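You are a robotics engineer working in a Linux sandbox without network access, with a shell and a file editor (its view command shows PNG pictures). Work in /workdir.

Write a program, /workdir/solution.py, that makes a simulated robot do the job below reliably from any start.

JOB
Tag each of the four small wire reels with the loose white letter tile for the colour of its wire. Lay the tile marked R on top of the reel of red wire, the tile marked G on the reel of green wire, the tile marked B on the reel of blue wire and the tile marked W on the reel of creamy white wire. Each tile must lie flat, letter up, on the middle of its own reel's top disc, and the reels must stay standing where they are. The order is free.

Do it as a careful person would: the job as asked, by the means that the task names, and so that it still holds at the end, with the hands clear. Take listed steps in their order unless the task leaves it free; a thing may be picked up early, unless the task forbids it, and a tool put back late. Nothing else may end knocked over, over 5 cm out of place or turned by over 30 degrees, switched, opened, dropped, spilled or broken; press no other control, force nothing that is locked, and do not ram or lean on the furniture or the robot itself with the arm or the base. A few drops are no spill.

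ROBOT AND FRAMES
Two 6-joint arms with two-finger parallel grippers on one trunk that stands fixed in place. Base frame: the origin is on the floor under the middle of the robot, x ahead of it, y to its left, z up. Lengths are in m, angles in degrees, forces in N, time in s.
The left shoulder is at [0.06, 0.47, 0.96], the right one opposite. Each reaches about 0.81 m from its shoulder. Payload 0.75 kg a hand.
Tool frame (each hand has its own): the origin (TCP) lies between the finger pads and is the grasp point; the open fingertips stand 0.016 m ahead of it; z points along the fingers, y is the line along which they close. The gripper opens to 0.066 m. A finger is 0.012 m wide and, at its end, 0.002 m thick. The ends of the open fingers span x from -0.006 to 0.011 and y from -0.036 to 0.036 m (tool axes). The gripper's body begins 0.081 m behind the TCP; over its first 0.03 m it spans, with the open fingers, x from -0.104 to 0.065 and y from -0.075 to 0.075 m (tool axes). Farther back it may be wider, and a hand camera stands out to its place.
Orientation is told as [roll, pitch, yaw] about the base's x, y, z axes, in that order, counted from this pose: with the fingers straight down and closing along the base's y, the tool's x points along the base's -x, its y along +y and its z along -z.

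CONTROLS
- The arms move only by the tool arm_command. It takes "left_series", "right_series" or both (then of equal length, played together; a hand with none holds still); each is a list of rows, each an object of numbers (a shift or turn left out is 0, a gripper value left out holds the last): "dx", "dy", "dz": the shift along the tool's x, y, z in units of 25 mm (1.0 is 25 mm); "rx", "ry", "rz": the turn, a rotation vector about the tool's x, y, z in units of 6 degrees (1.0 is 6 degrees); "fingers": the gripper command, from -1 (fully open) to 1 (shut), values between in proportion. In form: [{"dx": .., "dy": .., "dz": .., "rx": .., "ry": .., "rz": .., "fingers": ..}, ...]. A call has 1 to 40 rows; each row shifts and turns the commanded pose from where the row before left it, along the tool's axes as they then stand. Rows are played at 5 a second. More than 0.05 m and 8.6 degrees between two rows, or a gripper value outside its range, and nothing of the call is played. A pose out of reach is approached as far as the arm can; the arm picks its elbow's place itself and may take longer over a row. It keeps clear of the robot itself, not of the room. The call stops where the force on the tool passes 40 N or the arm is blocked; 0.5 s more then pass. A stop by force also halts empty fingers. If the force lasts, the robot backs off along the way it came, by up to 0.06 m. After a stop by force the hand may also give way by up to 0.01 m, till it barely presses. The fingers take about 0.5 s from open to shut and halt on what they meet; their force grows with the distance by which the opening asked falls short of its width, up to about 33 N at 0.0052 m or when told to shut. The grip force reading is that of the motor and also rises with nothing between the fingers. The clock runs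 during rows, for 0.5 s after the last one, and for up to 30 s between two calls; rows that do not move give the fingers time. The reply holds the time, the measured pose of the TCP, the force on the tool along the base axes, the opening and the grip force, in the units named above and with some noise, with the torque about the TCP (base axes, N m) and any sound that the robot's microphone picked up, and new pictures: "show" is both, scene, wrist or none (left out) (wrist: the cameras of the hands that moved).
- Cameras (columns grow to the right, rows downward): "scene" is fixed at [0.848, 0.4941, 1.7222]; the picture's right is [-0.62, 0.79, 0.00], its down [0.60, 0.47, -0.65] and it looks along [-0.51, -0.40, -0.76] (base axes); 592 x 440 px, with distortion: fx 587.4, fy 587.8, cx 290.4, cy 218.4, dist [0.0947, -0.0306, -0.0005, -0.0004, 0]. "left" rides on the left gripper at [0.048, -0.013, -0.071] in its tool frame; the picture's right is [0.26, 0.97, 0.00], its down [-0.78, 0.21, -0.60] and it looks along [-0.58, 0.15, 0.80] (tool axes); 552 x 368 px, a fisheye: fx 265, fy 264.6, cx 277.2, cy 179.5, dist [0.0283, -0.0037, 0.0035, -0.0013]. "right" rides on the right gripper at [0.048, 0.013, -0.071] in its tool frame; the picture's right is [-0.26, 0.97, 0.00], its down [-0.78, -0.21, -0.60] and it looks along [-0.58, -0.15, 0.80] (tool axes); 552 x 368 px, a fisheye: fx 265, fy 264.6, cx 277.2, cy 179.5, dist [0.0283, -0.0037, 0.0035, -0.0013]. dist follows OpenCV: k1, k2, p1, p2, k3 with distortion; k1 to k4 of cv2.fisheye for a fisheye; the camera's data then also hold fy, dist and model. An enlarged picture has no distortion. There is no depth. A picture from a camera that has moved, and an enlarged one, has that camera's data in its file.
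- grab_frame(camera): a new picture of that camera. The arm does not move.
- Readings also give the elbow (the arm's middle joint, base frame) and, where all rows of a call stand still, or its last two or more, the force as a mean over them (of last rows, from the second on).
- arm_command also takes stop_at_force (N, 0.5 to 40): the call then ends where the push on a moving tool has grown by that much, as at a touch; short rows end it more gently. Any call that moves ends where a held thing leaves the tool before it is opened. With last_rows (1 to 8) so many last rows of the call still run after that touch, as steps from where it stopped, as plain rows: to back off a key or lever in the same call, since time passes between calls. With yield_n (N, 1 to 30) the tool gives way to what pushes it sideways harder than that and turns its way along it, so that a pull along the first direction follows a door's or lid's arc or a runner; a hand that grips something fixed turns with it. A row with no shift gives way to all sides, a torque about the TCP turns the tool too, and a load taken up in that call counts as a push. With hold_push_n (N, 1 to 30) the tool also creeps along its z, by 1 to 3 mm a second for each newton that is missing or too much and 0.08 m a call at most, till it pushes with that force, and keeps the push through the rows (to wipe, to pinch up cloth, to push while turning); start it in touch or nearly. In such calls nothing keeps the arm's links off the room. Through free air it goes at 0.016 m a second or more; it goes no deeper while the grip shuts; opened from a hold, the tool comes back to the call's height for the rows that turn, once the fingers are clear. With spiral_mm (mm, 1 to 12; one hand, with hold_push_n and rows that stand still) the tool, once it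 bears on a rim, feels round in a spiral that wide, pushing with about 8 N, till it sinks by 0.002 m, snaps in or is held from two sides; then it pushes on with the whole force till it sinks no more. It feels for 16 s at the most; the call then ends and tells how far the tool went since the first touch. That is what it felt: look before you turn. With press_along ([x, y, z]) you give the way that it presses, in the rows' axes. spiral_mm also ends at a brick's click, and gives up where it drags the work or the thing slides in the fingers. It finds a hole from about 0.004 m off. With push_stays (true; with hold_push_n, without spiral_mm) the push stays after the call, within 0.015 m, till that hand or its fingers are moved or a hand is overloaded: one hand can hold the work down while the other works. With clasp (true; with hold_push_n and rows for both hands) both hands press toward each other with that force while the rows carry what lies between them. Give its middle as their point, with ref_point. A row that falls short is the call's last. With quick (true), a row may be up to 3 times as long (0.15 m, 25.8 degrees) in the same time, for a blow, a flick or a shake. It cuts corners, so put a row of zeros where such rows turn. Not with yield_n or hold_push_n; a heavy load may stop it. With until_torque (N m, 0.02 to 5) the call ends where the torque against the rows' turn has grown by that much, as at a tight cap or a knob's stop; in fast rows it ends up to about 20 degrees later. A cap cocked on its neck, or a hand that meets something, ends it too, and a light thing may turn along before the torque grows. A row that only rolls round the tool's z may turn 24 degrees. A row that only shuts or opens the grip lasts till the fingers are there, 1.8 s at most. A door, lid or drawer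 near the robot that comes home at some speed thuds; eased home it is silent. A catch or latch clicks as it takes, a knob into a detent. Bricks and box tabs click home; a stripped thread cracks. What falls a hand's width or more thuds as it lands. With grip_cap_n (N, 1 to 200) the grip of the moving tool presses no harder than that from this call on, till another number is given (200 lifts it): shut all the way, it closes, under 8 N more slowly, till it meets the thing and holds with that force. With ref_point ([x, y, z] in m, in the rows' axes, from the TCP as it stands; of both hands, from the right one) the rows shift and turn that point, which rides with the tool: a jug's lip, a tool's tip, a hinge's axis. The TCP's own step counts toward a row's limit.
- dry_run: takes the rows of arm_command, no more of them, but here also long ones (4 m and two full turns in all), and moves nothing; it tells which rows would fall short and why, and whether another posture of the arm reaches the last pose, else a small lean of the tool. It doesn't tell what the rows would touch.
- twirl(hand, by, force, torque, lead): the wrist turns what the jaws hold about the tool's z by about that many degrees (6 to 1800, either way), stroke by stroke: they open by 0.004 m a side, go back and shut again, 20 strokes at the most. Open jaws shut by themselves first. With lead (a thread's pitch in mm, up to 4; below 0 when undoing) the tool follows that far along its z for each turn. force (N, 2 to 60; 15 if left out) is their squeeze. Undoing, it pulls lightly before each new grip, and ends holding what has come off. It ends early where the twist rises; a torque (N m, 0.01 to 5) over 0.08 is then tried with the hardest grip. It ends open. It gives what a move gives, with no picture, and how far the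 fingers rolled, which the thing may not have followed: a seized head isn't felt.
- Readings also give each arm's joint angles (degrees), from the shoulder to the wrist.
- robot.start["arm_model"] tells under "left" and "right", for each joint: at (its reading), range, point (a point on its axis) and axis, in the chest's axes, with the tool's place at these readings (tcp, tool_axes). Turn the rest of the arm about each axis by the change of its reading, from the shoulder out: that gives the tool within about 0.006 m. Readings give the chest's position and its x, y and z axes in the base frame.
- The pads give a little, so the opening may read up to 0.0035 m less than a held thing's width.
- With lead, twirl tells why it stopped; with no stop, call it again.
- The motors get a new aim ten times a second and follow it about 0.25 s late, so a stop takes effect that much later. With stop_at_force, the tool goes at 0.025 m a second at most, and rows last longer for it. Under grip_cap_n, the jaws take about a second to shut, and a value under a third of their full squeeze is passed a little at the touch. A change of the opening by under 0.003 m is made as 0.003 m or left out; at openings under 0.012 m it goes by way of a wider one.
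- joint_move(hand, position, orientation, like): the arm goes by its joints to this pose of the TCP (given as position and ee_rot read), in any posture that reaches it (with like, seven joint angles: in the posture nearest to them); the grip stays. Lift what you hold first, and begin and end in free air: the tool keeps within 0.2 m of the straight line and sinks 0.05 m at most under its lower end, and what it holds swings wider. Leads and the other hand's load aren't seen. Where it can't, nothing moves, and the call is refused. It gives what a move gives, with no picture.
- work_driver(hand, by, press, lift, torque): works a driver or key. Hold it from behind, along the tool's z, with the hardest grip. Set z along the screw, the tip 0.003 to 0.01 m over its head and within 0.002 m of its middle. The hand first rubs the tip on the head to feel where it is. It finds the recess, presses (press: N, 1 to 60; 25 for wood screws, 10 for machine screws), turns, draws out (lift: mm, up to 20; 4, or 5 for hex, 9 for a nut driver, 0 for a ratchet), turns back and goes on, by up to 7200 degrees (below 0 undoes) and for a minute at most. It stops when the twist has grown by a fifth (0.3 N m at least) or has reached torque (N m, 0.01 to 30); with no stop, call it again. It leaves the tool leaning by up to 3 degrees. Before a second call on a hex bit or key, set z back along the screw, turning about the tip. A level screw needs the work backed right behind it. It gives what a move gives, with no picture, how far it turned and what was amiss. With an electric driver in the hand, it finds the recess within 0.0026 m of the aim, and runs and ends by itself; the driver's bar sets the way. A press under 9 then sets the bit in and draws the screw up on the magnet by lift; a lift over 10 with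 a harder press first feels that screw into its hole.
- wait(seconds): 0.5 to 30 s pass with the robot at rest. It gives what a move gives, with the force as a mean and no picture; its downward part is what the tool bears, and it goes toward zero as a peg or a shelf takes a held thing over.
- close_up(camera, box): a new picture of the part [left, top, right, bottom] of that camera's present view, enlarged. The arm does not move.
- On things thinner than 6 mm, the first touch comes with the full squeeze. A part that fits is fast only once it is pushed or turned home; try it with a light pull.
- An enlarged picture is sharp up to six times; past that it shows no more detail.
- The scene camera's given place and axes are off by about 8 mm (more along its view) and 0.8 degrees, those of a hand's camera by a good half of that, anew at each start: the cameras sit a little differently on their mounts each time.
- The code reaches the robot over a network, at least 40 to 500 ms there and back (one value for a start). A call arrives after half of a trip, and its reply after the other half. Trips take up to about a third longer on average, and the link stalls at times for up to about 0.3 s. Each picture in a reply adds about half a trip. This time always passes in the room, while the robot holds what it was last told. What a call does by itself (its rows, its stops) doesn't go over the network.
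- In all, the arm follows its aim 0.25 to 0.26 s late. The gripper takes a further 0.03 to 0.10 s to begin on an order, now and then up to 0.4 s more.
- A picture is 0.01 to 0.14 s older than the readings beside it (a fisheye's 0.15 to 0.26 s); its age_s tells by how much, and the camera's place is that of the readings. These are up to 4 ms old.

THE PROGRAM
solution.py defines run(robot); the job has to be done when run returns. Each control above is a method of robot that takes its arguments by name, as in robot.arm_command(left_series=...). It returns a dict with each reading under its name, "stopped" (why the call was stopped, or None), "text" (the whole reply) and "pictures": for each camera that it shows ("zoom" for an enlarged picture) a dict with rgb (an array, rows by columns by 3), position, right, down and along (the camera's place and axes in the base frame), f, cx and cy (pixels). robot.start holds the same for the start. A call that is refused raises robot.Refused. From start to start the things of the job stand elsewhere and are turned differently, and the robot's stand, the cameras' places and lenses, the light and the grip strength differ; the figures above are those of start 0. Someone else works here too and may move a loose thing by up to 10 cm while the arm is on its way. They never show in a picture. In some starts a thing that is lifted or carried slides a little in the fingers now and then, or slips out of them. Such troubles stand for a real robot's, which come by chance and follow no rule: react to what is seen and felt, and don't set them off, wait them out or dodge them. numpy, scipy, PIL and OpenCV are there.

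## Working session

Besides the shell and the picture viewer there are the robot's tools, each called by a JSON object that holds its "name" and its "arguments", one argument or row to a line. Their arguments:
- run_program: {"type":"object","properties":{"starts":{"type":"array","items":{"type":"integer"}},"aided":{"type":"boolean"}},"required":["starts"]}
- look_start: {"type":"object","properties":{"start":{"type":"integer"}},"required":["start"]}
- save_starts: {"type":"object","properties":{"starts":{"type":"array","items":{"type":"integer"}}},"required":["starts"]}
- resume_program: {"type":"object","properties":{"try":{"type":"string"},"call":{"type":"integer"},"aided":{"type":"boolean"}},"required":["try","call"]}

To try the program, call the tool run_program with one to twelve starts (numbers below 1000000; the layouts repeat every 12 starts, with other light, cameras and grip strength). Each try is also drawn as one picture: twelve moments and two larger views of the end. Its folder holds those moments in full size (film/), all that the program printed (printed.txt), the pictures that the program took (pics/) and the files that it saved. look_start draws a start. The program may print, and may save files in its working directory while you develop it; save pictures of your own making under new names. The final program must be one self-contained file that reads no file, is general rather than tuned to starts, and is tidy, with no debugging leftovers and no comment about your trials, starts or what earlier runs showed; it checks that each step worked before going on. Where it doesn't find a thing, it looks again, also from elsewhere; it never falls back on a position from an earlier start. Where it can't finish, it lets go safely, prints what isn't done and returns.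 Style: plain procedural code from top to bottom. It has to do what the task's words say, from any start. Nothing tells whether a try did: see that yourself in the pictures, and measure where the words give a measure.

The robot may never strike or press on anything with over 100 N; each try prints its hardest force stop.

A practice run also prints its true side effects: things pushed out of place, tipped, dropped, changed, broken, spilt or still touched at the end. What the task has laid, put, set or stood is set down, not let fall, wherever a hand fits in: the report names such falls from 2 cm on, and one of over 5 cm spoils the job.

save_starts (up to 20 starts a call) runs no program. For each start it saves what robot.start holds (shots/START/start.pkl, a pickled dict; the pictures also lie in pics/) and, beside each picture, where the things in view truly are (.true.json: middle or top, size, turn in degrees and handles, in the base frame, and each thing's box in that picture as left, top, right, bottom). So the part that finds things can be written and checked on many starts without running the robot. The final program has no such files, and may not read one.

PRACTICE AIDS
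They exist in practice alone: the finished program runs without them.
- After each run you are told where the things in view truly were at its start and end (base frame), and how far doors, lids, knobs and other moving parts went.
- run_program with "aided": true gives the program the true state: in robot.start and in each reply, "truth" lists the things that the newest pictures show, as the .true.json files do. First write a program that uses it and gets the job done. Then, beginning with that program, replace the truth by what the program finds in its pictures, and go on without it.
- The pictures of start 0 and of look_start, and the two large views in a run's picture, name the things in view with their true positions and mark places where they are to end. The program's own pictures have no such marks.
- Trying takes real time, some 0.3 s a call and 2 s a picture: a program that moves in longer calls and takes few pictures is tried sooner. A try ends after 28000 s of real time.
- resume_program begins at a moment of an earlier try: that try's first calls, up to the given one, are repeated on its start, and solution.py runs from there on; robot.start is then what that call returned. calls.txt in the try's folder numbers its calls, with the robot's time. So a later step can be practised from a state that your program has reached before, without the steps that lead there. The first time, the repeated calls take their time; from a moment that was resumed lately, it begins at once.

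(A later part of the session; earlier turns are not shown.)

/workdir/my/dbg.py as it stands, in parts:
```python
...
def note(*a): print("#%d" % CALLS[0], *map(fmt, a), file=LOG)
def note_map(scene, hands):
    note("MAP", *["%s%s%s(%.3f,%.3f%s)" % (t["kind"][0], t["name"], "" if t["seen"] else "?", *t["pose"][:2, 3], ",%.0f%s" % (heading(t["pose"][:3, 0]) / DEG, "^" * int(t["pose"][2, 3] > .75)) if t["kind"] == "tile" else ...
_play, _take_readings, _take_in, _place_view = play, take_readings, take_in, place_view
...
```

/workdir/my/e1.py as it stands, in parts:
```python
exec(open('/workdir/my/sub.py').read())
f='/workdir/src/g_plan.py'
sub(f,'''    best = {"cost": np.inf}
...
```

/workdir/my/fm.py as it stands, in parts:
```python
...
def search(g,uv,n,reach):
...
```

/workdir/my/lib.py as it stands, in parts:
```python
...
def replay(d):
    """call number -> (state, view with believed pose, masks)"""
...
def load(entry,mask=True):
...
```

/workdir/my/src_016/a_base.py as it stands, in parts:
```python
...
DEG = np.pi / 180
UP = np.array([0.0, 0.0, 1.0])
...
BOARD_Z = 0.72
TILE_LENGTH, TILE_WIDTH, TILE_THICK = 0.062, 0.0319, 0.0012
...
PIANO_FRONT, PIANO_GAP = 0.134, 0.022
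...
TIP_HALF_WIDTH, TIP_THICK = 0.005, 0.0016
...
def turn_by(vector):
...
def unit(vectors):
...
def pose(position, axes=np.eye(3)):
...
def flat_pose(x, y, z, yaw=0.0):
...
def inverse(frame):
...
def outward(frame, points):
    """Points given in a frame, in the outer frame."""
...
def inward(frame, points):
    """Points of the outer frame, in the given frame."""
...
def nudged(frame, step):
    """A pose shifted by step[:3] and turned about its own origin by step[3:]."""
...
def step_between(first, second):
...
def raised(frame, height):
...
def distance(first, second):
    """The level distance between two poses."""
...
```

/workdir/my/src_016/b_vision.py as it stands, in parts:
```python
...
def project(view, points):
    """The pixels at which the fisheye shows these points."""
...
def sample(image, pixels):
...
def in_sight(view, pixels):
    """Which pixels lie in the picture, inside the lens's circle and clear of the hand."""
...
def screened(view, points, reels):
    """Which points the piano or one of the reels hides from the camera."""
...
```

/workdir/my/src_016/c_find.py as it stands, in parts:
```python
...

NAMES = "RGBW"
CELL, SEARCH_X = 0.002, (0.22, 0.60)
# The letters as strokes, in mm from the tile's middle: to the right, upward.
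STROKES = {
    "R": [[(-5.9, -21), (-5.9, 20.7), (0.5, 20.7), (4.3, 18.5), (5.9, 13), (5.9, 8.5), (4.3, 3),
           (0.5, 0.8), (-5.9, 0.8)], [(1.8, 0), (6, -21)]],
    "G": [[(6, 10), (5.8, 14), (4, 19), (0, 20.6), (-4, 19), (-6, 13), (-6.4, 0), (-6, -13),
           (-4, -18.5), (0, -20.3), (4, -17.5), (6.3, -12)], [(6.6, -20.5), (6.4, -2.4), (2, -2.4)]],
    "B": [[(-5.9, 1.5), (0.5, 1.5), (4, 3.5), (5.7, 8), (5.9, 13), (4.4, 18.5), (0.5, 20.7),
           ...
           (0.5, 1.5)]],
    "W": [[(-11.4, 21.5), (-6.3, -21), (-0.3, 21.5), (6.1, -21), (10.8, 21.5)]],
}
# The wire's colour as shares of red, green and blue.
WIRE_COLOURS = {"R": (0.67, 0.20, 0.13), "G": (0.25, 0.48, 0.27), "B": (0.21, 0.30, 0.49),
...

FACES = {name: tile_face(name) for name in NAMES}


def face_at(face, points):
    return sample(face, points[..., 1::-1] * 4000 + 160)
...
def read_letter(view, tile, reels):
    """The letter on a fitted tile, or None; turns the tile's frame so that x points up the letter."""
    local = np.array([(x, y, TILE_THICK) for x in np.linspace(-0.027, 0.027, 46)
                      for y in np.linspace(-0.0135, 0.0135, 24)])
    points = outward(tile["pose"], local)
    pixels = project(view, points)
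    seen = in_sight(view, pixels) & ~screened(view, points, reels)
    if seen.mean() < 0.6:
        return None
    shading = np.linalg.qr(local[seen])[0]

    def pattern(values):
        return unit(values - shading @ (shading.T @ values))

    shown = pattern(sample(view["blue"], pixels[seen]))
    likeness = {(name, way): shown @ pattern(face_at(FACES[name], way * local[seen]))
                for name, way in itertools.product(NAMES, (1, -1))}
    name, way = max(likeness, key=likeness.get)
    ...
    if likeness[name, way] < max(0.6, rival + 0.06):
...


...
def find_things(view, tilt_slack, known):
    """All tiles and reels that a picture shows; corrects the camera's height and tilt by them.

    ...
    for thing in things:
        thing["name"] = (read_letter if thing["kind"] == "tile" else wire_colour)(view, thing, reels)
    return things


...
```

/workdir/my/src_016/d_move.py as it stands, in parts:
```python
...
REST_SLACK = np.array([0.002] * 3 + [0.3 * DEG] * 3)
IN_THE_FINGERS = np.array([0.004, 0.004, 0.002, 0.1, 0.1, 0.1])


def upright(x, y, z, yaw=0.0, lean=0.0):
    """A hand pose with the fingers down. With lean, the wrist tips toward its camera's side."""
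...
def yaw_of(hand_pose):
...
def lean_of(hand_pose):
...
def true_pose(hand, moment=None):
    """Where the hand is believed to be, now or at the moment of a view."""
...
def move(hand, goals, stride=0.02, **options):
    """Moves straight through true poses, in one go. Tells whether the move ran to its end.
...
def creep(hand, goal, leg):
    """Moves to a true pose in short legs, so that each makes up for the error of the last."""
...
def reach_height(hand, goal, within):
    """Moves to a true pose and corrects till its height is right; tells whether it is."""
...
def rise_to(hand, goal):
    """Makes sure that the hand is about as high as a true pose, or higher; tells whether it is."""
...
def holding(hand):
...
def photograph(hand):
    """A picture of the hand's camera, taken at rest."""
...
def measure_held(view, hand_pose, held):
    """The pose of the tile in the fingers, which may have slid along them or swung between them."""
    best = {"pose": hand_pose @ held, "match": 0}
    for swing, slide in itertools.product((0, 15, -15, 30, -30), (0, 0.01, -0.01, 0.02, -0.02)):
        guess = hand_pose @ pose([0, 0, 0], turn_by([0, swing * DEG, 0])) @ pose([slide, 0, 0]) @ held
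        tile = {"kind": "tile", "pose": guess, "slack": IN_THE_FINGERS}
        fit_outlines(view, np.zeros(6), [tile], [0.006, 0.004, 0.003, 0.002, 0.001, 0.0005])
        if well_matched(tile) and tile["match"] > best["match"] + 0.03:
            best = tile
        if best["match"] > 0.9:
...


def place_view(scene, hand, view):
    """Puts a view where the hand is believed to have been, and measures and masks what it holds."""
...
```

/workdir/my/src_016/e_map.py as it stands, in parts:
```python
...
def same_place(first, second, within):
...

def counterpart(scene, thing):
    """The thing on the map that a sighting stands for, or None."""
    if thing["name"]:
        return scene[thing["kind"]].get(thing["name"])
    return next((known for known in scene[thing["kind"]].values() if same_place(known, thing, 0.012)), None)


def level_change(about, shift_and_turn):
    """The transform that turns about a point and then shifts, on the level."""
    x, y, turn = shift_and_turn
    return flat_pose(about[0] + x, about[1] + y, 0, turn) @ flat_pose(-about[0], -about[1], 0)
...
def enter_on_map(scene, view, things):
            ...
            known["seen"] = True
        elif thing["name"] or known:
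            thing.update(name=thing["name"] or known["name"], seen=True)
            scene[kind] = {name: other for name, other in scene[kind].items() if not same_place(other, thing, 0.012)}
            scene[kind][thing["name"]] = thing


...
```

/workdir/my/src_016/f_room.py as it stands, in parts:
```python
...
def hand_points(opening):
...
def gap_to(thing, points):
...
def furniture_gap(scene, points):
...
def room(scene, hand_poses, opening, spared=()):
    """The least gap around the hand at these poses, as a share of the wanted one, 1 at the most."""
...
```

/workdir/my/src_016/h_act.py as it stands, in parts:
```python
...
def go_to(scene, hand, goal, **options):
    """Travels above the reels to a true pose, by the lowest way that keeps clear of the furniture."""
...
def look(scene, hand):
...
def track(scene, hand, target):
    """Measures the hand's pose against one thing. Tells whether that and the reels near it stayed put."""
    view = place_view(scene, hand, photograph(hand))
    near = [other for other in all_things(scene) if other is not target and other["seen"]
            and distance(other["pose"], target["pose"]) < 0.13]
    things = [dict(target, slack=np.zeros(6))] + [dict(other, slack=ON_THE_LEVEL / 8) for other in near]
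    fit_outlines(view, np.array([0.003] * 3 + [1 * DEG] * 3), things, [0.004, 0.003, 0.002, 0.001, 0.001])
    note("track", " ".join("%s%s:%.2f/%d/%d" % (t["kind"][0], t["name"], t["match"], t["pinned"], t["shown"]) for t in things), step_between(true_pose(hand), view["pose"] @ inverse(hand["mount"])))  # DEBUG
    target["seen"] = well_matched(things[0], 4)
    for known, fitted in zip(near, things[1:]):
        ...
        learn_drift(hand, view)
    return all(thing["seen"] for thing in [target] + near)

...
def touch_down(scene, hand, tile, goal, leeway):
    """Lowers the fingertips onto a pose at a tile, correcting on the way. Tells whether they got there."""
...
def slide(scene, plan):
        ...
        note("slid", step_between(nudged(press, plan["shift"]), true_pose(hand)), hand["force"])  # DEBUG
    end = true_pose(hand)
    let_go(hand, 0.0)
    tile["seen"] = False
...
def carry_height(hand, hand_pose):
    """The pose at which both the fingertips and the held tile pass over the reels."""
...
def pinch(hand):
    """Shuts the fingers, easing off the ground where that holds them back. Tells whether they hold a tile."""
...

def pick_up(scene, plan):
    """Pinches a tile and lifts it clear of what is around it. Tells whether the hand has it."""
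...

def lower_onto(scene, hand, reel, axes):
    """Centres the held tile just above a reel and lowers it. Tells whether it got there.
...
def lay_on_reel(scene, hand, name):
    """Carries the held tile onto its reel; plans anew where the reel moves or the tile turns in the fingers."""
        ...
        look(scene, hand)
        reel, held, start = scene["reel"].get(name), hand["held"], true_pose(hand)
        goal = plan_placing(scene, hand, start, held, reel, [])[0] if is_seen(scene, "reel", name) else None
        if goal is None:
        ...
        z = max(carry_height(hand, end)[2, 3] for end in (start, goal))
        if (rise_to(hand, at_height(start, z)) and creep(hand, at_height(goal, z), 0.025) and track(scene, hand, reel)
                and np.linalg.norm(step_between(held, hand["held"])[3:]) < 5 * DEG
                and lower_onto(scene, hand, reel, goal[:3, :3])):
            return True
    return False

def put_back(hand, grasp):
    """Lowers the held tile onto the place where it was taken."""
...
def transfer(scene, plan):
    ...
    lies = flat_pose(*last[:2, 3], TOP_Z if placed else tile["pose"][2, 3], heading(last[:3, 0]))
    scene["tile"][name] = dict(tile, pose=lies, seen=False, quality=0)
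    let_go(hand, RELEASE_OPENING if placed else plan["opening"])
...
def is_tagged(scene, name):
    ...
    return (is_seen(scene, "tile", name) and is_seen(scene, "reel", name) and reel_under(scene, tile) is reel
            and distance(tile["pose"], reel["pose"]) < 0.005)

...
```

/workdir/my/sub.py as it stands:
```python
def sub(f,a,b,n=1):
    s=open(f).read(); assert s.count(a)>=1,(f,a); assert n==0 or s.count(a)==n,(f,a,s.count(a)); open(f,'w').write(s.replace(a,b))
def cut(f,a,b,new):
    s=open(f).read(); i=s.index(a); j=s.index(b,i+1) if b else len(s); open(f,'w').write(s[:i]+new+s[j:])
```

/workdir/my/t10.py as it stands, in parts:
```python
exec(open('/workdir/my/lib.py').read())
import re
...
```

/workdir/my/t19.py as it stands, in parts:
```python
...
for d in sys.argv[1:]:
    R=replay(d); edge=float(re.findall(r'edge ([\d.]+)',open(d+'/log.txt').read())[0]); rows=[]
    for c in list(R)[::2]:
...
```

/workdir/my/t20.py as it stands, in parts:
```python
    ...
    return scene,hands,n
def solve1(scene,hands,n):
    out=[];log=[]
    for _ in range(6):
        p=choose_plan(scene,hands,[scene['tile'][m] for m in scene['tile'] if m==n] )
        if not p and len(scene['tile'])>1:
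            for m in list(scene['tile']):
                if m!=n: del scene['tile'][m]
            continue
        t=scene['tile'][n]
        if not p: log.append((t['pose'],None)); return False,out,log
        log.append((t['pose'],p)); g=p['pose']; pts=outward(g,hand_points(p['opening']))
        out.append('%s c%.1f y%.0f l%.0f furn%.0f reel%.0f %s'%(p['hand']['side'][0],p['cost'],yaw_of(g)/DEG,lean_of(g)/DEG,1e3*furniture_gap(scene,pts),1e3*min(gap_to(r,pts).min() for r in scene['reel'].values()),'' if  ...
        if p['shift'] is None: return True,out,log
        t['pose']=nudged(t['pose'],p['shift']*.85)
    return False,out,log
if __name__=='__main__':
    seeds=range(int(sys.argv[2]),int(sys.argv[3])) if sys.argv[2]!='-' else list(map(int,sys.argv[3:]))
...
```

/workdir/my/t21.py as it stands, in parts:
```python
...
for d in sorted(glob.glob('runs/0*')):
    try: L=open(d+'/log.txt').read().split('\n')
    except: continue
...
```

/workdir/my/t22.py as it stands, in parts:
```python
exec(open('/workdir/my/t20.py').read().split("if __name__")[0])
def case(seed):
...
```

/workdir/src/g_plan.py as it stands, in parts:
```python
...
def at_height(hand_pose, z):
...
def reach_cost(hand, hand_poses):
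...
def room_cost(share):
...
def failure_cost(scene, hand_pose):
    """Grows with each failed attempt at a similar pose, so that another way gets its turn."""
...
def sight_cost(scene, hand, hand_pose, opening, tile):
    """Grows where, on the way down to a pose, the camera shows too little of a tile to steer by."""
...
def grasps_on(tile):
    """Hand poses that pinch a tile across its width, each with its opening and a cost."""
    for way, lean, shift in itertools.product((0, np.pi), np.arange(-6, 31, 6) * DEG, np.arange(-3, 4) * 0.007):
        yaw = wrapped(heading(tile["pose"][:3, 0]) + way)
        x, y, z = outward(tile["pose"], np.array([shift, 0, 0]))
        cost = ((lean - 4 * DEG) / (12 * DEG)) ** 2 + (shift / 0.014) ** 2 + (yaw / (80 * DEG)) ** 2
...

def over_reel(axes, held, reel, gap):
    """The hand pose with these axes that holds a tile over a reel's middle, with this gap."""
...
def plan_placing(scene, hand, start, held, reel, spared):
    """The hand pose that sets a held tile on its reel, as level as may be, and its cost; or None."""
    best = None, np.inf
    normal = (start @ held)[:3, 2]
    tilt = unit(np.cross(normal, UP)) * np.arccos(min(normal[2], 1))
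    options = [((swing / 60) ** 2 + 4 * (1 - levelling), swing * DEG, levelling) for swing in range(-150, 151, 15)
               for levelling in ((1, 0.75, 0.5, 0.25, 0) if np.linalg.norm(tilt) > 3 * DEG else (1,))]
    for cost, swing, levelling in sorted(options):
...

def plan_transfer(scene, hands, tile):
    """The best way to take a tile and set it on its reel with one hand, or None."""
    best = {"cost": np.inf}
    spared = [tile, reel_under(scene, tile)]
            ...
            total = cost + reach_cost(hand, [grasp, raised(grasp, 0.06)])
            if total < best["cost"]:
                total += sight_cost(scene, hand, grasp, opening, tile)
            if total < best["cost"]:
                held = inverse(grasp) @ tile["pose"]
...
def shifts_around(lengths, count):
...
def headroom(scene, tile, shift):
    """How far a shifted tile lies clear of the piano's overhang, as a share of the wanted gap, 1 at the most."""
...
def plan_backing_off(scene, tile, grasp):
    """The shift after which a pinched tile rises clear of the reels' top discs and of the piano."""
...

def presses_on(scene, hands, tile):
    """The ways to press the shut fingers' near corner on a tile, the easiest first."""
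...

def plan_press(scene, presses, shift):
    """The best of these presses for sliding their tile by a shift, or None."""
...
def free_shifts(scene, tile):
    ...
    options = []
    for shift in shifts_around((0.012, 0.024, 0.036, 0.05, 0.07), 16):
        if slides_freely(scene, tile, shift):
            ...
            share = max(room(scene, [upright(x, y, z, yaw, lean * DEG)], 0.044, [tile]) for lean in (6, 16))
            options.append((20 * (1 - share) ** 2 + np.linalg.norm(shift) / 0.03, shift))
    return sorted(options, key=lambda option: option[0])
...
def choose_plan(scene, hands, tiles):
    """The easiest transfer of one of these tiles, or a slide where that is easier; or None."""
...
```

```bash
cd /workdir; cat > my/e2.py <<'E'
exec(open('/workdir/my/sub.py').read())
f='/workdir/src/g_plan.py'
cut(f,'def presses_on','def plan_press','''def press_poses(scene, tile):
    """Hand poses that set the shut fingers' near corner on a tile, each with a cost."""
    alongs, acrosses = (0, 0.012, -0.012, 0.022, -0.022, 0.028, -0.028), (0, 0.008, -0.008, 0.013, -0.013)
    for along, across in itertools.product(alongs, acrosses):
        spot = outward(tile["pose"], np.array([along, across, TILE_THICK]))
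        depth = inward(scene["board"], spot)[0]
        if depth > PIANO_FRONT - 0.008:
            continue
        for yaw, lean, roll in itertools.product(np.arange(-90, 91, 22.5), range(4, 45, 8), (0, 16, -16)):
            cost = (along / 0.025) ** 2 + (across / 0.008) ** 2 + 4 * (depth < 0.012) + 2 * (abs(along) > 0.025)
            cost += (yaw / 80) ** 2 + (lean / 24) ** 2 + (roll / 10) ** 2
            rolled = upright(*spot, yaw * DEG, lean * DEG) @ pose([0, 0, 0], turn_by([roll * DEG, 0, 0]))
            yield rolled @ pose([-TIP_HALF_WIDTH, 0, 0]), cost


def presses_on(scene, hands, tile):
    """The 60 easiest ways to press on a tile, the easiest first."""
    presses = []
    for press, cost in sorted(press_poses(scene, tile), key=lambda option: option[1]):
        bound = presses[-1]["least"] if len(presses) == 60 else np.inf
        if cost >= bound:
            break
        cost, crowding = cost + failure_cost(scene, press), room_cost(room(scene, [press], 0.0, [tile]))
        for hand in hands:
            least = cost + crowding + reach_cost(hand, [press])
            sight = sight_cost(scene, hand, press, 0.0, tile) if least < bound else np.inf
            if sight < np.inf:
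                presses.append({"cost": cost + sight, "least": least + sight, "hand": hand, "tile": tile,
                                "pose": press, "opening": 0.0})
        presses = sorted(presses, key=lambda press: press["least"])[:60]
    return presses


''')
E
python3 my/e2.py; my/build.sh my/dbg.py
export OMP_NUM_THREADS=1 OPENBLAS_NUM_THREADS=1; (timeout 560 python3 my/t22.py my/v1.png - 2 11 15 22 47 57 > my/o1.txt 2>&1 & timeout 560 python3 my/t22.py my/v2.png - 84 91 110 112 3 4 5 > my/o2.txt 2>&1; wait); cat my/o1.txt my/o2.txt
```

```text
built 1599 lines
2 W OK near 112 yaw -52 t4 l c34.7 y-0 l36 furn10 reel10 [-65.  27.] | l c7.1 y-0 l20 furn27 reel22 [-50.   0.] | l c1.1 y-52 l12 furn20 reel9 
11 R FAIL near 126 yaw -12 t0 
15 W FAIL near 122 yaw 41 t0 
22 W FAIL near 122 yaw -22 t0 
47 R OK near 114 yaw -12 t9 r c23.6 y-0 l36 furn7 reel14 [-46. -19.] | r c8.6 y-0 l20 furn24 reel31 [-24.   0.] | r c2.8 y-12 l18 furn25 reel23 
57 R OK near 117 yaw -17 t4 r c29.0 y-22 l36 furn5 reel14 [-50.   0.] | r c7.3 y-0 l20 furn24 reel17 [-22.   9.] | r c1.8 y-17 l18 furn19 reel9 
bad 3 [11, 15, 22] [3 0 0 3] 19.15912675857544 near hist [0 0 0 0 0 3 3 0 0]
84 B OK near 88 yaw 0 t20 l c31.7 y-0 l20 furn18 reel12 [ -0. -12.] | l c31.1 y-0 l20 furn18 reel14 [ -0. -24.] | l c33.5 y-0 l20 furn18 reel16 [ 0. 12.] | l c16.7 y-0 l20 furn18 reel23 [-11.   5.] | l c13.0 y-0 l12 furn9 reel4 
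91 B OK near 86 yaw 0 t18 l c32.1 y-0 l12 furn15 reel13 [ -0. -36.] | l c28.9 y-0 l20 furn19 reel12 [ 0. 12.] | l c29.1 y-0 l20 furn19 reel15 [-8. -8.] | l c29.0 y-0 l20 furn24 reel15 [ 0. 12.] | l c14.6 y-0 l12 furn9 reel4 
110 B OK near 81 yaw 0 t6 l c32.4 y-22 l28 furn24 reel14 [ 0. 12.] | l c22.2 y-0 l20 furn23 reel13 [-9. 22.] | l c9.6 y-0 l20 furn27 reel21 [-65.  27.] | l c3.6 y-0 l18 furn58 reel10 
112 R OK near 101 yaw 0 t7 r c35.9 y-22 l21 furn14 reel7 [-46. -19.] | r c9.3 y-0 l20 furn27 reel10 [-46. -19.] | r c4.1 y-0 l12 furn22 reel6 
3 W OK near 88 yaw 41 t3 l c9.7 y-0 l20 furn20 reel19 [-70.   0.] | l c3.0 y41 l12 furn23 reel7 
4 B OK near 77 yaw 0 t0 l c4.6 y-0 l12 furn13 reel7 
5 B OK near 83 yaw 0 t5 l c30.5 y-0 l20 furn23 reel8 [ 0. 36.] | l c8.0 y-0 l20 furn23 reel27 [-65.  27.] | l c1.4 y-0 l12 furn29 reel12 
bad 0 [] [0 1 1 2 1 2] 59.340413093566895 near hist [0 0 0 1 5 1 0 0 0]
```

View /workdir/my/v1.png

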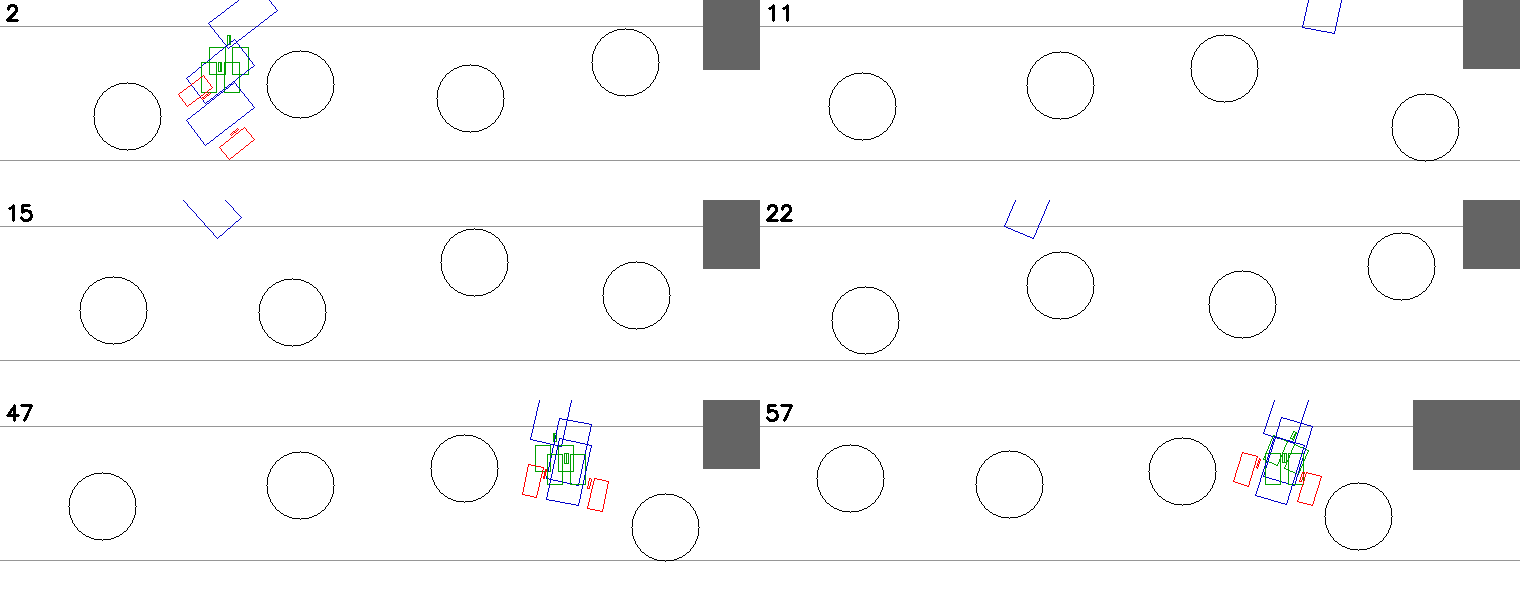

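View /workdir/my/v2.png

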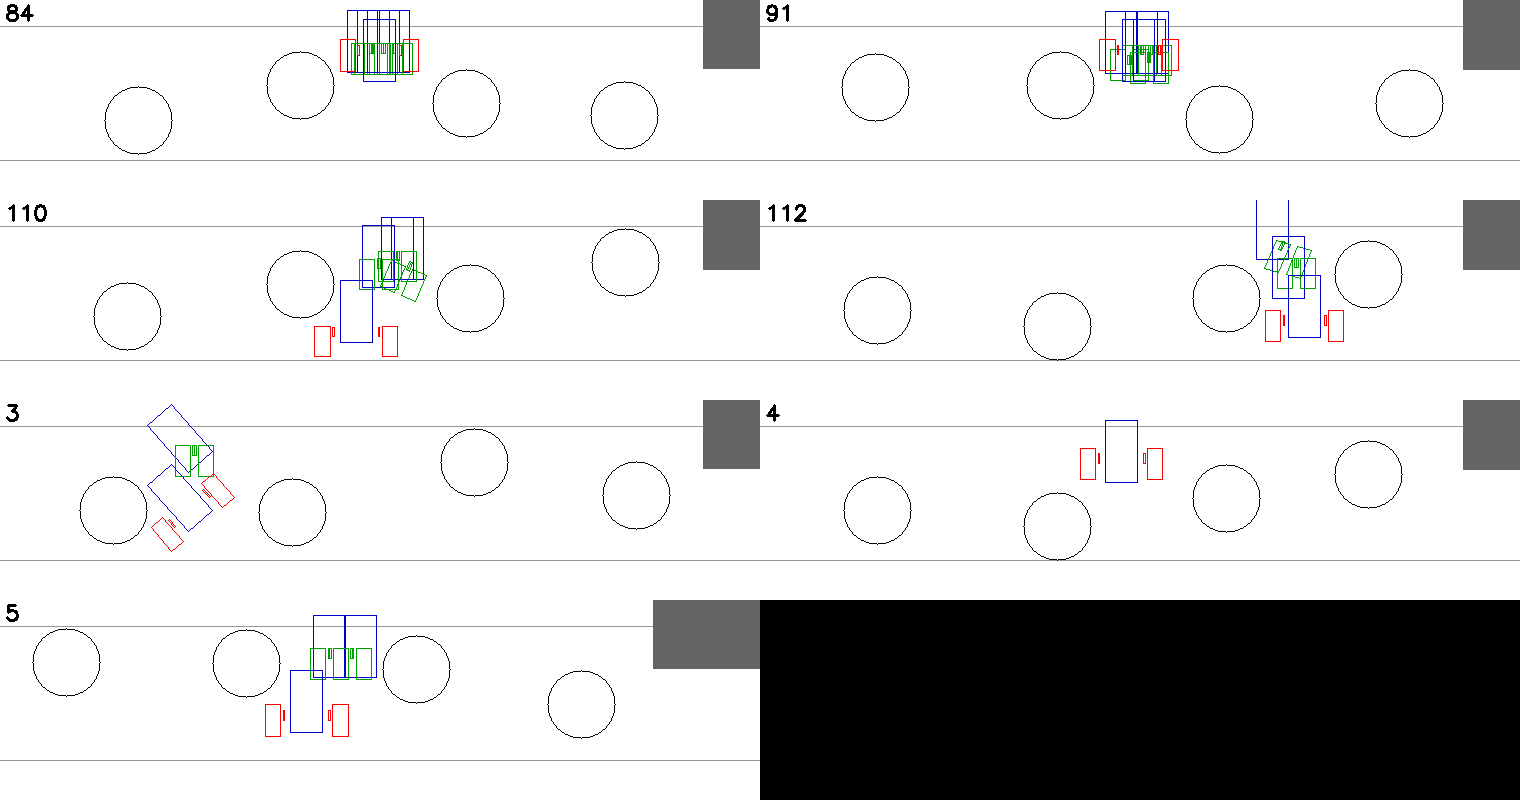

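```bash
cd /workdir; cat > my/e3.py <<'E'
exec(open('/workdir/my/sub.py').read())
f='/workdir/src/g_plan.py'
sub(f,'''    for shift in shifts_around((0.012, 0.024, 0.036, 0.05, 0.07), 16):''','''    for shift in shifts_around((0.012, 0.024, 0.036, 0.05, 0.07, 0.09), 16):''')
sub(f,'''            options.append((20 * (1 - share) ** 2 + np.linalg.norm(shift) / 0.03, shift))''',
'''            cost = 20 * (1 - share) ** 2 + 20 * (1 - headroom(scene, tile, shift)) ** 2
            options.append((cost + np.linalg.norm(shift) / 0.03, shift))''')
E
python3 my/e3.py; my/build.sh my/dbg.py
python3 - <<'E'
s=open('/workdir/my/t22.py').read()
s=s.replace("if __name__","""def solve1(scene,hands,n):
    out=[];log=[]
    for _ in range(7):
        t=scene['tile'][n]
        p=choose_plan(scene,hands,[t])
        if (not p or p['cost']>12) and len(scene['tile'])>1:
            for m in list(scene['tile']):
                if m!=n: del scene['tile'][m]
            continue
        if not p: log.append((t['pose'],None)); return False,out,log
        log.append((t['pose'],p)); g=p['pose']; pts=outward(g,hand_points(p['opening']))
        out.append('%s c%.1f y%.0f l%.0f r%.0f furn%.0f reel%.0f %s'%(p['hand']['side'][0],p['cost'],yaw_of(g)/DEG,lean_of(g)/DEG,np.arcsin(g[2,1])/DEG,1e3*furniture_gap(scene,pts),1e3*min(gap_to(r,pts).min() for r in scene['reel'].values()),'' if p['shift'] is None else (p['shift'][:2]*1e3).round()))
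        if p['shift'] is None: return True,out,log
        t['pose']=nudged(t['pose'],p['shift']*.9)
    return False,out,log
if __name__""")
open('/workdir/my/t22.py','w').write(s)
E
export OMP_NUM_THREADS=1 OPENBLAS_NUM_THREADS=1; (timeout 570 python3 my/t22.py my/v1.png 60 150 > my/o1.txt 2>&1 & timeout 570 python3 my/t22.py my/v2.png 150 240 > my/o2.txt 2>&1; wait); cat my/o1.txt my/o2.txt
```

```text
built 1600 lines
  File "/workdir/my/t22.py", line 1
    exec(open('/workdir/my/t20.py').read().split("def solve1(scene,hands,n):
                                                 ^
SyntaxError: unterminated string literal (detected at line 1)
  File "/workdir/my/t22.py", line 1
    exec(open('/workdir/my/t20.py').read().split("def solve1(scene,hands,n):
                                                 ^
SyntaxError: unterminated string literal (detected at line 1)
```

```bash
cd /workdir; python3 - <<'E'
s=open('/workdir/my/t22.py').read()
i=s.index('def solve1'); j=s.index('if __name__',i)
s=s[:i]+s[j:]
open('/workdir/my/t22.py','w').write(s)
E
head -3 my/t22.py; export OMP_NUM_THREADS=1 OPENBLAS_NUM_THREADS=1; (timeout 570 python3 my/t22.py my/v1.png 60 150 > my/o1.txt 2>&1 & timeout 570 python3 my/t22.py my/v2.png 150 240 > my/o2.txt 2>&1; wait); cat my/o1.txt my/o2.txt
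```

```text
exec(open('/workdir/my/t20.py').read().split("if __name__")[0])
def case(seed):
    rng=np.random.default_rng(seed); s=seed%12; scene,hands=true_scene(s)
116 R FAIL near 136 yaw 77 t0 
122 W FAIL near 110 yaw -52 t0 
132 W FAIL near 119 yaw 44 t1 
bad 3 [116, 122, 132] [ 3 17 62  8] 272.6062853336334 near hist [ 9  1 13 16 37 13  1  0  0]
155 R FAIL near 143 yaw -12 t0 
165 B FAIL near 128 yaw 0 t0 
166 W FAIL near 145 yaw -22 t0 
171 W FAIL near 91 yaw 41 t2 
176 R FAIL near 139 yaw 77 t0 
192 W OK near 101 yaw 44 t7 l c64.1 y-22 l36 r0 furn9 reel2 [-11.   5.] | l c42.5 y-0 l21 r-15 furn9 reel6 [-17.  17.] | l c9.5 y-0 l20 r0 furn21 reel12 [-65.  27.] | l c4.2 y44 l6 r0 furn22 reel6 
207 R FAIL near 120 yaw -9 t1 
212 R FAIL near 125 yaw 77 t0 
215 W FAIL near 120 yaw -78 t1 
bad 8 [155, 165, 166, 171, 176, 207, 212, 215] [ 8 10 63  8  1] 294.0435633659363 near hist [ 2  5  7 24 27 19  4  2  0]
```

```bash
cd /workdir; cat > my/e4.py <<'E'
exec(open('/workdir/my/sub.py').read())
f='/workdir/src/c_find.py'
sub(f,'''NAMES = "RGBW"
''','''NAMES, BLANK = "RGBW", "blank"
''')
sub(f,'''(6.1, -21), (10.8, 21.5)]],
''','''(6.1, -21), (10.8, 21.5)]],
    BLANK: [],
''')
sub(f,'for name in NAMES}\n\n\ndef face_at','for name in STROKES}\n\n\ndef face_at')
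sub(f,'''    """The letter on a fitted tile, or None; turns the tile's frame so that x points up the letter."""''',
'''    """The letter on a fitted tile, BLANK or None; turns the tile's frame so that x points up the letter."""''')
sub(f,'''    def pattern(values):
        return unit(values - shading @ (shading.T @ values))

    shown = pattern(sample(view["blue"], pixels[seen]))
    likeness = {(name, way): shown @ pattern(face_at(FACES[name], way * local[seen]))
''','''    def marks(values):
        return unit(values) - shading @ (shading.T @ unit(values))

    shown = marks(sample(view["blue"], pixels[seen]))
    if np.linalg.norm(shown) < 0.08:
        return BLANK
    likeness = {(name, way): unit(shown) @ unit(marks(face_at(FACES[name], way * local[seen])))
''')
sub(f,'''        thing["name"] = (read_letter if thing["kind"] == "tile" else wire_colour)(view, thing, reels)
''','''        name = (read_letter if thing["kind"] == "tile" else wire_colour)(view, thing, reels)
        thing.update(name=None if name == BLANK else name, blank=name == BLANK)
''')
f='/workdir/src/e_map.py'
cut(f,'def counterpart','def level_change','''def counterpart(scene, thing):
    """The thing on the map that a sighting stands for, or None. A blank tile may be one that went missing."""
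    if thing["name"]:
        return scene[thing["kind"]].get(thing["name"])
    likely = [known for known in scene[thing["kind"]].values() if same_place(known, thing, 0.012)
              or (thing["blank"] and not known["seen"] and distance(known["pose"], thing["pose"]) < 0.15)]
    return min(likely, key=lambda known: distance(known["pose"], thing["pose"]), default=None)


''')
sub(f,'''        elif thing["name"] or known:
            thing.update(name=thing["name"] or known["name"], seen=True)
''','''        elif thing["name"] or known:
            if not thing["name"]:
                thing.update(name=known["name"], blank=thing["blank"] or known["blank"])
            thing["seen"] = True
''')
f='/workdir/src/d_move.py'
sub(f,'''IN_THE_FINGERS = np.array([0.004, 0.004, 0.002, 0.1, 0.1, 0.1])
''','''IN_THE_FINGERS = np.array([0.004, 0.004, 0.002, 0.1, 0.1, 0.1])
HANGING = pose([0, 0, 0.021], turn_by([0, 90 * DEG, 0]))
''')
sub(f,'''    """The pose of the tile in the fingers, which may have slid along them or swung between them."""
    best = {"pose": hand_pose @ held, "match": 0}
''','''    """The pose of the tile in the fingers, which may have slid along them or swung between them.

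    A tile that shows neither its outline nor its letter is taken to hang straight down.
    """
    best = {"pose": hand_pose @ held, "match": 0}
    if read_letter(view, dict(best), []) in (None, BLANK):
        best["pose"] = hand_pose @ HANGING
''')
f='/workdir/src/g_plan.py'
sub(f,'''    """Hand poses that pinch a tile across its width, each with its opening and a cost."""
    for way, lean, shift in itertools.product((0, np.pi), np.arange(-6, 31, 6) * DEG, np.arange(-3, 4) * 0.007):
''','''    """Hand poses that pinch a tile across its width, each with its opening and a cost."""
    leans, shifts = ((0, 6, 12), [0]) if tile["blank"] else (range(-6, 31, 6), np.arange(-3, 4) * 0.007)
    for way, lean, shift in itertools.product((0, np.pi), np.array(leans) * DEG, shifts):
''')
sub(f,'''    best = None, np.inf
    normal = (start @ held)[:3, 2]
''','''    best = None, np.inf
    if hangs(start, held):
        return best
    normal = (start @ held)[:3, 2]
''')
sub(f,'''def over_reel(axes''','''def hangs(hand_pose, held):
    return (hand_pose @ held)[2, 2] < np.cos(45 * DEG)


def over_reel(axes''')
sub(f,'''def plan_transfer(scene, hands, tile):
    """The best way to take a tile and set it on its reel with one hand, or None."""
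''','''def swing_at_piano(scene, hand, grasp):
    """Hand poses that set a held tile's far end against the piano's front and swing it down."""
    y = 0.22 if hand["side"] == "left" else scene["box"] + 0.13
    angles, leans = np.linspace(0, 80 * DEG, 9), np.linspace(lean_of(grasp), 42 * DEG, 9)
    return [scene["board"] @ upright(PIANO_FRONT + 0.002 - TILE_LENGTH / 2 * np.cos(angle), y,
                                     0.068 + TILE_LENGTH / 2 * np.sin(angle), 0, lean)
            for angle, lean in zip(angles, leans)]


def plan_transfer(scene, hands, tile):
    """The best way to take a tile and set it on its reel, or turn it over if it lies face down; or None."""
''')
sub(f,'''            if total < best["cost"]:
                held = inverse(grasp) @ tile["pose"]
''','''            if tile["blank"]:
                total += reach_cost(hand, swing_at_piano(scene, hand, grasp))
            elif total < best["cost"]:
                held = inverse(grasp) @ tile["pose"]
''')
f='/workdir/src/h_act.py'
sub(f,'''    """Measures the hand's pose against one thing. Tells whether that and the reels near it stayed put."""
    view = place_view(scene, hand, photograph(hand))
''','''    """Measures the hand's pose against one thing.

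    Tells whether that thing, the reels near it and the tile in the fingers stayed put.
    """
    held = hand["held"]
    view = place_view(scene, hand, photograph(hand))
    swung = held is not None and np.linalg.norm(step_between(held, hand["held"])[3:]) > 5 * DEG
''')
sub(f,'''    return all(thing["seen"] for thing in [target] + near)''','''    return all(thing["seen"] for thing in [target] + near) and not swung''')
cut(f,'def pick_up','def lower_onto','''def pick_up(scene, plan, clear):
    """Pinches a tile, draws it to a pose clear of what is around it, and lifts it. Tells whether the hand has it."""
    hand, tile, grasp = plan["hand"], plan["tile"], plan["pose"]
    if not (touch_down(scene, hand, tile, grasp, (plan["opening"] - TILE_WIDTH) / 2 - 0.0015) and pinch(hand)):
        return False
    hand["held"] = inverse(grasp) @ tile["pose"]
    hand["held"][0, 3] += inward(true_pose(hand), grasp[:3, 3])[0]
    del scene["tile"][tile["name"]]
    if distance(grasp, clear) > 0.001 and not move(hand, [raised(clear, 0.001)], 0.003):
        return False
    return (reach_height(hand, raised(clear, 0.012), 0.006)
            and creep(hand, carry_height(hand, clear), 0.02) and holding(hand))


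''')
sub(f,'''        reel, held, start = scene["reel"].get(name), hand["held"], true_pose(hand)
        goal = plan_placing(scene, hand, start, held, reel, [])[0] if''','''        reel, start = scene["reel"].get(name), true_pose(hand)
        goal = plan_placing(scene, hand, start, hand["held"], reel, [])[0] if''')
sub(f,'''        if (rise_to(hand, at_height(start, z)) and creep(hand, at_height(goal, z), 0.025) and track(scene, hand, reel)
                and np.linalg.norm(step_between(held, hand["held"])[3:]) < 5 * DEG
                and lower_onto(scene, hand, reel, goal[:3, :3])):
''','''        if (rise_to(hand, at_height(start, z)) and creep(hand, at_height(goal, z), 0.025)
                and track(scene, hand, reel) and lower_onto(scene, hand, reel, goal[:3, :3])):
''')
cut(f,'def put_back','    end = true_pose(hand)\n    last','''def turn_over(scene, hand, place):
    """Swings the held tile past the upright against the piano, and tips it over onto its place on the board."""
    swing, back = swing_at_piano(scene, hand, place), np.array([-0.02, 0, 0, 0, 0, 0])
    if not go_to(scene, hand, nudged(swing[0], back)):
        return
    look(scene, hand)
    if hangs(true_pose(hand), hand["held"]) or not (creep(hand, swing[0], 0.01) and move(hand, swing[1:], 0.003)):
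        return
    note("swung", step_between(swing[-1], true_pose(hand)), hand["force"])  # DEBUG
    hand["held"] = HANGING
    ahead = -unit(place[:3, 0] * [1, 1, 0])
    landing = [nudged(place, np.r_[ahead * (np.cos(angle) - 1) + UP * np.sin(angle), 0, 0, 0] * TILE_LENGTH / 2)
               for angle in np.linspace(65, 10, 6) * DEG]
    if move(hand, [nudged(swing[-1], back)], 0.006) and go_to(scene, hand, raised(landing[0], 0.06)):
        look(scene, hand)
        if holding(hand) and creep(hand, landing[0], 0.02):
            move(hand, landing[1:], 0.003)


def put_back(hand, place):
    """Lowers the held tile onto the place from which it was lifted."""
    if distance(true_pose(hand), place) > 0.015:
        rise_to(hand, carry_height(hand, true_pose(hand)))
        creep(hand, carry_height(hand, place), 0.025)
    creep(hand, raised(place, 0.004), 0.015)
    reach_height(hand, raised(place, 0.0005), 0.0015)


def transfer(scene, plan):
    """Takes a tile and lays it on its reel, or else sets it down again, face up. Tells whether it is on its reel."""
    hand, tile = plan["hand"], plan["tile"]
    name, placed = tile["name"], False
    clear = nudged(plan["pose"], plan_backing_off(scene, tile, plan["pose"]))
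    if pick_up(scene, plan, clear):
        if tile["blank"]:
            turn_over(scene, hand, clear)
        else:
            placed = lay_on_reel(scene, hand, name)
    note("placed", placed, hand["opening"])  # DEBUG
    if not placed and hand["held"] is not None and holding(hand):
        put_back(hand, clear)
''')
sub(f,'dict(tile, pose=lies, seen=False, quality=0)','dict(tile, pose=lies, seen=False, blank=False, quality=0)')
sub(f,'''            and distance(tile["pose"], reel["pose"]) < 0.005)''','''            and distance(tile["pose"], reel["pose"]) < 0.005 and not tile["blank"])''')
E
python3 my/e4.py; sed -i 's/"\^" \* int(t\["pose"\]\[2, 3\] > .75)/"^" * int(t["pose"][2, 3] > .75) + "_" * int(t["blank"])/g' my/dbg.py; my/build.sh my/dbg.py; cat my/lib.py; cat my/t17.py
```

```text
built 1658 lines
import pickle,glob,time,sys,json
for f in sorted(glob.glob('/workdir/src/[a-y]_*.py')): exec(compile(open(f).read(),f,'exec'))
np.set_printoptions(precision=4,suppress=True,linewidth=200)
def draw(view,things,g=0.7):
    im=(255*(view['rgb'][:,:,::-1]/255)**g).astype('u1').copy()
    im[view['hidden']>0]=im[view['hidden']>0]*[1,0.7,1]
    reels=[t for t in things if t['kind']=='reel']
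    for t in things:
        l,px,ac=outline(view,t,reels)
        if not len(px): continue
        m,c=find_edges(view,t['kind'],px,ac,2)
        for p,mm,cc in zip(px,m,c): cv2.circle(im,tuple(np.round(p*16).astype(int)),12,(0,255,0) if cc and abs(mm)<1 else (0,0,255),-1,16,4)
        cv2.putText(im,'%s %.2f'%(t.get('name',''),t.get('match',0)),tuple(px.mean(0).astype(int)),0,0.4,(0,255,255),1)
    return im
def mont(ims,n,out='/workdir/my/v.png'):
    H=max(i.shape[0] for i in ims); W=max(i.shape[1] for i in ims)
    ims=[cv2.copyMakeBorder(i,0,H-i.shape[0],0,W-i.shape[1],0) for i in ims]
    while len(ims)%n: ims.append(np.zeros_like(ims[0]))
    cv2.imwrite(out,np.vstack([np.hstack(ims[i:i+n]) for i in range(0,len(ims),n)]))
def read_hand(r,h):
    R=Rotation.from_euler('xyz',r[h+'_ee_rot'],degrees=True).as_matrix()@FINGERS_DOWN
    return pose(np.array(r[h+'_position'])+R[:,2]*TIP_AHEAD,R)
def truth_things(s):
    out=[]
    for c in ['scene','left','right']:
        for t in json.load(open(f'/workdir/shots/{s}/pics/000_{c}.true.json'))['things']:
            if t['centre'][2]<0.75 and ('tile' in t['name'] or 'reel' in t['name']) and not any(o['centre']==t['centre'] for o in out): out.append(t)
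    out.sort(key=lambda t:t['centre'][1])
    T=[dict(kind='tile',pose=flat_pose(*t['centre'][:2],BOARD_Z,(t['yaw']+90)*DEG)) for t in out if 'tile' in t['name']]
    Q=[dict(kind='reel',pose=flat_pose(*t['centre'][:2],BOARD_Z)) for t in out if 'reel' in t['name']]
    for L in (T,Q):
        for t,n in zip(L,'RGBW'): t['name']=n
    return T+Q
def replay(d):
    """call number -> (state, view with believed pose, masks)"""
    S=sorted(glob.glob(d+'/state*.pkl')); P=[p for p in sorted(glob.glob(d+'/pics/*.png')) if not p.split('/')[-1].startswith('000')]
    S=S[2:]; P=P[len(P)-len(S):]
    return {int(s[-7:-4]):(s,p) for s,p in zip(S,P)}
def load(entry,mask=True):
    s=pickle.load(open(entry[0],'rb')); pic=json.load(open(entry[1][:-4]+'.json')); pic['rgb']=cv2.imread(entry[1])[:,:,::-1]
    assert s['side'] in entry[1]
    v=view_of(pic); H=nudged(s['read'],s['drift']); v['pose']=H@s['mount']
    if mask: hide_fingers(v,H,s['opening'])
    return s,v,H
def note(*a): pass
import sys; sys.path.insert(0,'/workdir/my')
from lib import *
ims=[]
_wm=well_matched
def well_matched(t,p=9): return t['match']>(.6 if t['kind']=='tile' else .3) and t['pinned']>=5
import lib; lib.well_matched=well_matched
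for a in sys.argv[2:]:
    if a.startswith('runs'): R=replay(a); d=a; continue
    s,v,H=load(R[int(a)]); p0=v['pose'].copy(); T=find_things(v,.02,[])
    print(d,a,(step_between(p0,v['pose'])*[1e3,1e3,1e3,57,57,57]).round(1),[(t['kind'][0],t['name'],round(t['match'],2),int(t['pinned']),t['shown'],t['pose'][:2,3].round(3).tolist()) for t in T])
    v['hidden']*=0; hide_fingers(v,H,s['opening'])
    im=draw(v,T,0.65); cv2.putText(im,d.split('start')[-1]+' #'+a,(5,15),0,0.5,(0,255,255),1); ims.append(im)
mont(ims,int(sys.argv[1]))
```

```bash
cd /workdir; sed -i "s/^    for L in (T,Q):/    for t in T+Q: t.update(blank=False,seen=True)\n    for L in (T,Q):/" my/lib.py; cat > my/t23.py <<'E'
exec(open('/workdir/my/lib.py').read())
import re
N=[]
_rl=read_letter
def read_letter(view,tile,reels):
    local = np.array([(x, y, TILE_THICK) for x in np.linspace(-0.027, 0.027, 46) for y in np.linspace(-0.0135, 0.0135, 24)])
    points = outward(tile["pose"], local); pixels = project(view, points); seen = in_sight(view, pixels) & ~screened(view, points, reels)
    r=_rl(view,tile,reels)
    if seen.mean()>=.6:
        sh=np.linalg.qr(local[seen])[0]; v=unit(sample(view['blue'],pixels[seen])); N.append((r,np.linalg.norm(v-sh@(sh.T@v))))
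    return r
rng=np.random.default_rng(int(sys.argv[1])); t0=time.time(); n=0
for d in sorted(glob.glob(sys.argv[2])):
    R=replay(d); L=open(d+'/log.txt').read(); edge=float(re.search(r'edge ([\d.]+)',L).group(1))
    calls=[int(c) for c in re.findall(r'#(\d+) look',L) if int(c) in R and int(c)>21]
    for c in rng.choice(calls,min(int(sys.argv[3]),len(calls)),replace=False):
        s,v,H=load(R[c]); v['board']=flat_pose(edge,0,BOARD_Z)
        if s['held'] is not None: continue
        T=find_things(v,.02,[]); n+=1
        for t in T:
            if t['blank']: print(d,c,'BLANK',t['pose'][:3,3].round(3),round(t['match'],2),int(t['pinned']))
print(n,time.time()-t0)
for k in set(r for r,_ in N): print(k,np.percentile([x for r,x in N if r==k],[0,5,50,100]).round(3),sum(r==k for r,_ in N))
E
(python3 my/t23.py 0 'runs/016_start121' 40 > my/o1.txt; python3 my/t23.py 0 'runs/014_*' 14 >> my/o1.txt ) & python3 my/t23.py 0 'runs/01[23]_*' 14 > my/o2.txt; wait; cat my/o1.txt my/o2.txt
cat > my/t24.py <<'E'
exec(open('/workdir/my/lib.py').read())
for d,cs in (('runs/013_start107',(245,252,254)),('runs/016_start130',(161,198,203,246,254,257))):
    R=replay(d)
    for c in cs:
        s,v,H=load(R[c]); h=measure_held(v,H,s['held']); print(d,c,h[:3,3],np.arccos((H@h)[2,2])/DEG)
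E
python3 my/t24.py
```

```text
runs/016_start121 287 BLANK [0.369 0.299 0.72 ] 1.0 23
runs/016_start121 273 BLANK [0.366 0.297 0.72 ] 1.0 35
runs/016_start121 102 BLANK [0.368 0.3   0.72 ] 1.0 35
runs/016_start121 277 BLANK [0.37  0.303 0.72 ] 1.0 36
runs/016_start121 88 BLANK [0.37 0.3  0.72] 1.0 36
runs/016_start121 281 BLANK [0.366 0.289 0.72 ] 1.0 30
runs/016_start121 130 BLANK [0.367 0.297 0.72 ] 1.0 18
runs/016_start121 275 BLANK [0.372 0.3   0.72 ] 1.0 36
runs/016_start121 265 BLANK [0.369 0.3   0.72 ] 1.0 36
runs/016_start121 251 BLANK [0.37  0.301 0.72 ] 1.0 35
runs/016_start121 94 BLANK [0.368 0.299 0.72 ] 1.0 18
runs/016_start121 269 BLANK [0.367 0.299 0.72 ] 1.0 35
runs/016_start121 106 BLANK [0.366 0.296 0.72 ] 1.0 35
runs/016_start121 283 BLANK [0.368 0.299 0.72 ] 1.0 26
37 86.37233853340149
None [0.116 0.12  0.152 0.188] 2
G [0.285 0.301 0.34  0.402] 18
B [0.3   0.312 0.358 0.423] 20
R [0.243 0.298 0.358 0.419] 19
W [0.26  0.262 0.276 0.425] 3
blank [0.01  0.014 0.02  0.073] 14
runs/014_start108 241 BLANK [0.318 0.47  0.72 ] 0.76 15
132 287.74284076690674
None [0.114 0.128 0.203 0.367] 5
G [0.23  0.287 0.37  0.435] 70
blank [0.067 0.067 0.067 0.067] 1
R [0.214 0.248 0.376 0.482] 38
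B [0.241 0.275 0.404 0.49 ] 65
W [0.165 0.269 0.406 0.489] 53
180 401.1689364910126
None [0.086 0.118 0.198 0.269] 11
G [0.226 0.281 0.356 0.417] 98
W [0.203 0.247 0.386 0.465] 66
B [0.268 0.296 0.396 0.47 ] 85
R [0.24  0.246 0.354 0.43 ] 80
runs/013_start107 245 [-0.0208  0.      0.004 ] 0.4435746069410507
runs/013_start107 252 [-0.0206 -0.0001  0.004 ] 0.5984372085125782
runs/013_start107 254 [-0.0204 -0.0001  0.0039] 0.7126373666695167
runs/016_start130 161 [-0.0128 -0.      0.0075] 0.3336240965682561
runs/016_start130 198 [0.    0.    0.021] 108.12350361570338
runs/016_start130 203 [0.    0.    0.021] 108.16001687368988
runs/016_start130 246 [0.    0.    0.021] 114.08938694828969
runs/016_start130 254 [ 0.0036 -0.0001  0.0084] 39.66075492989584
runs/016_start130 257 [-0.    -0.     0.021] 114.60182117246494
```

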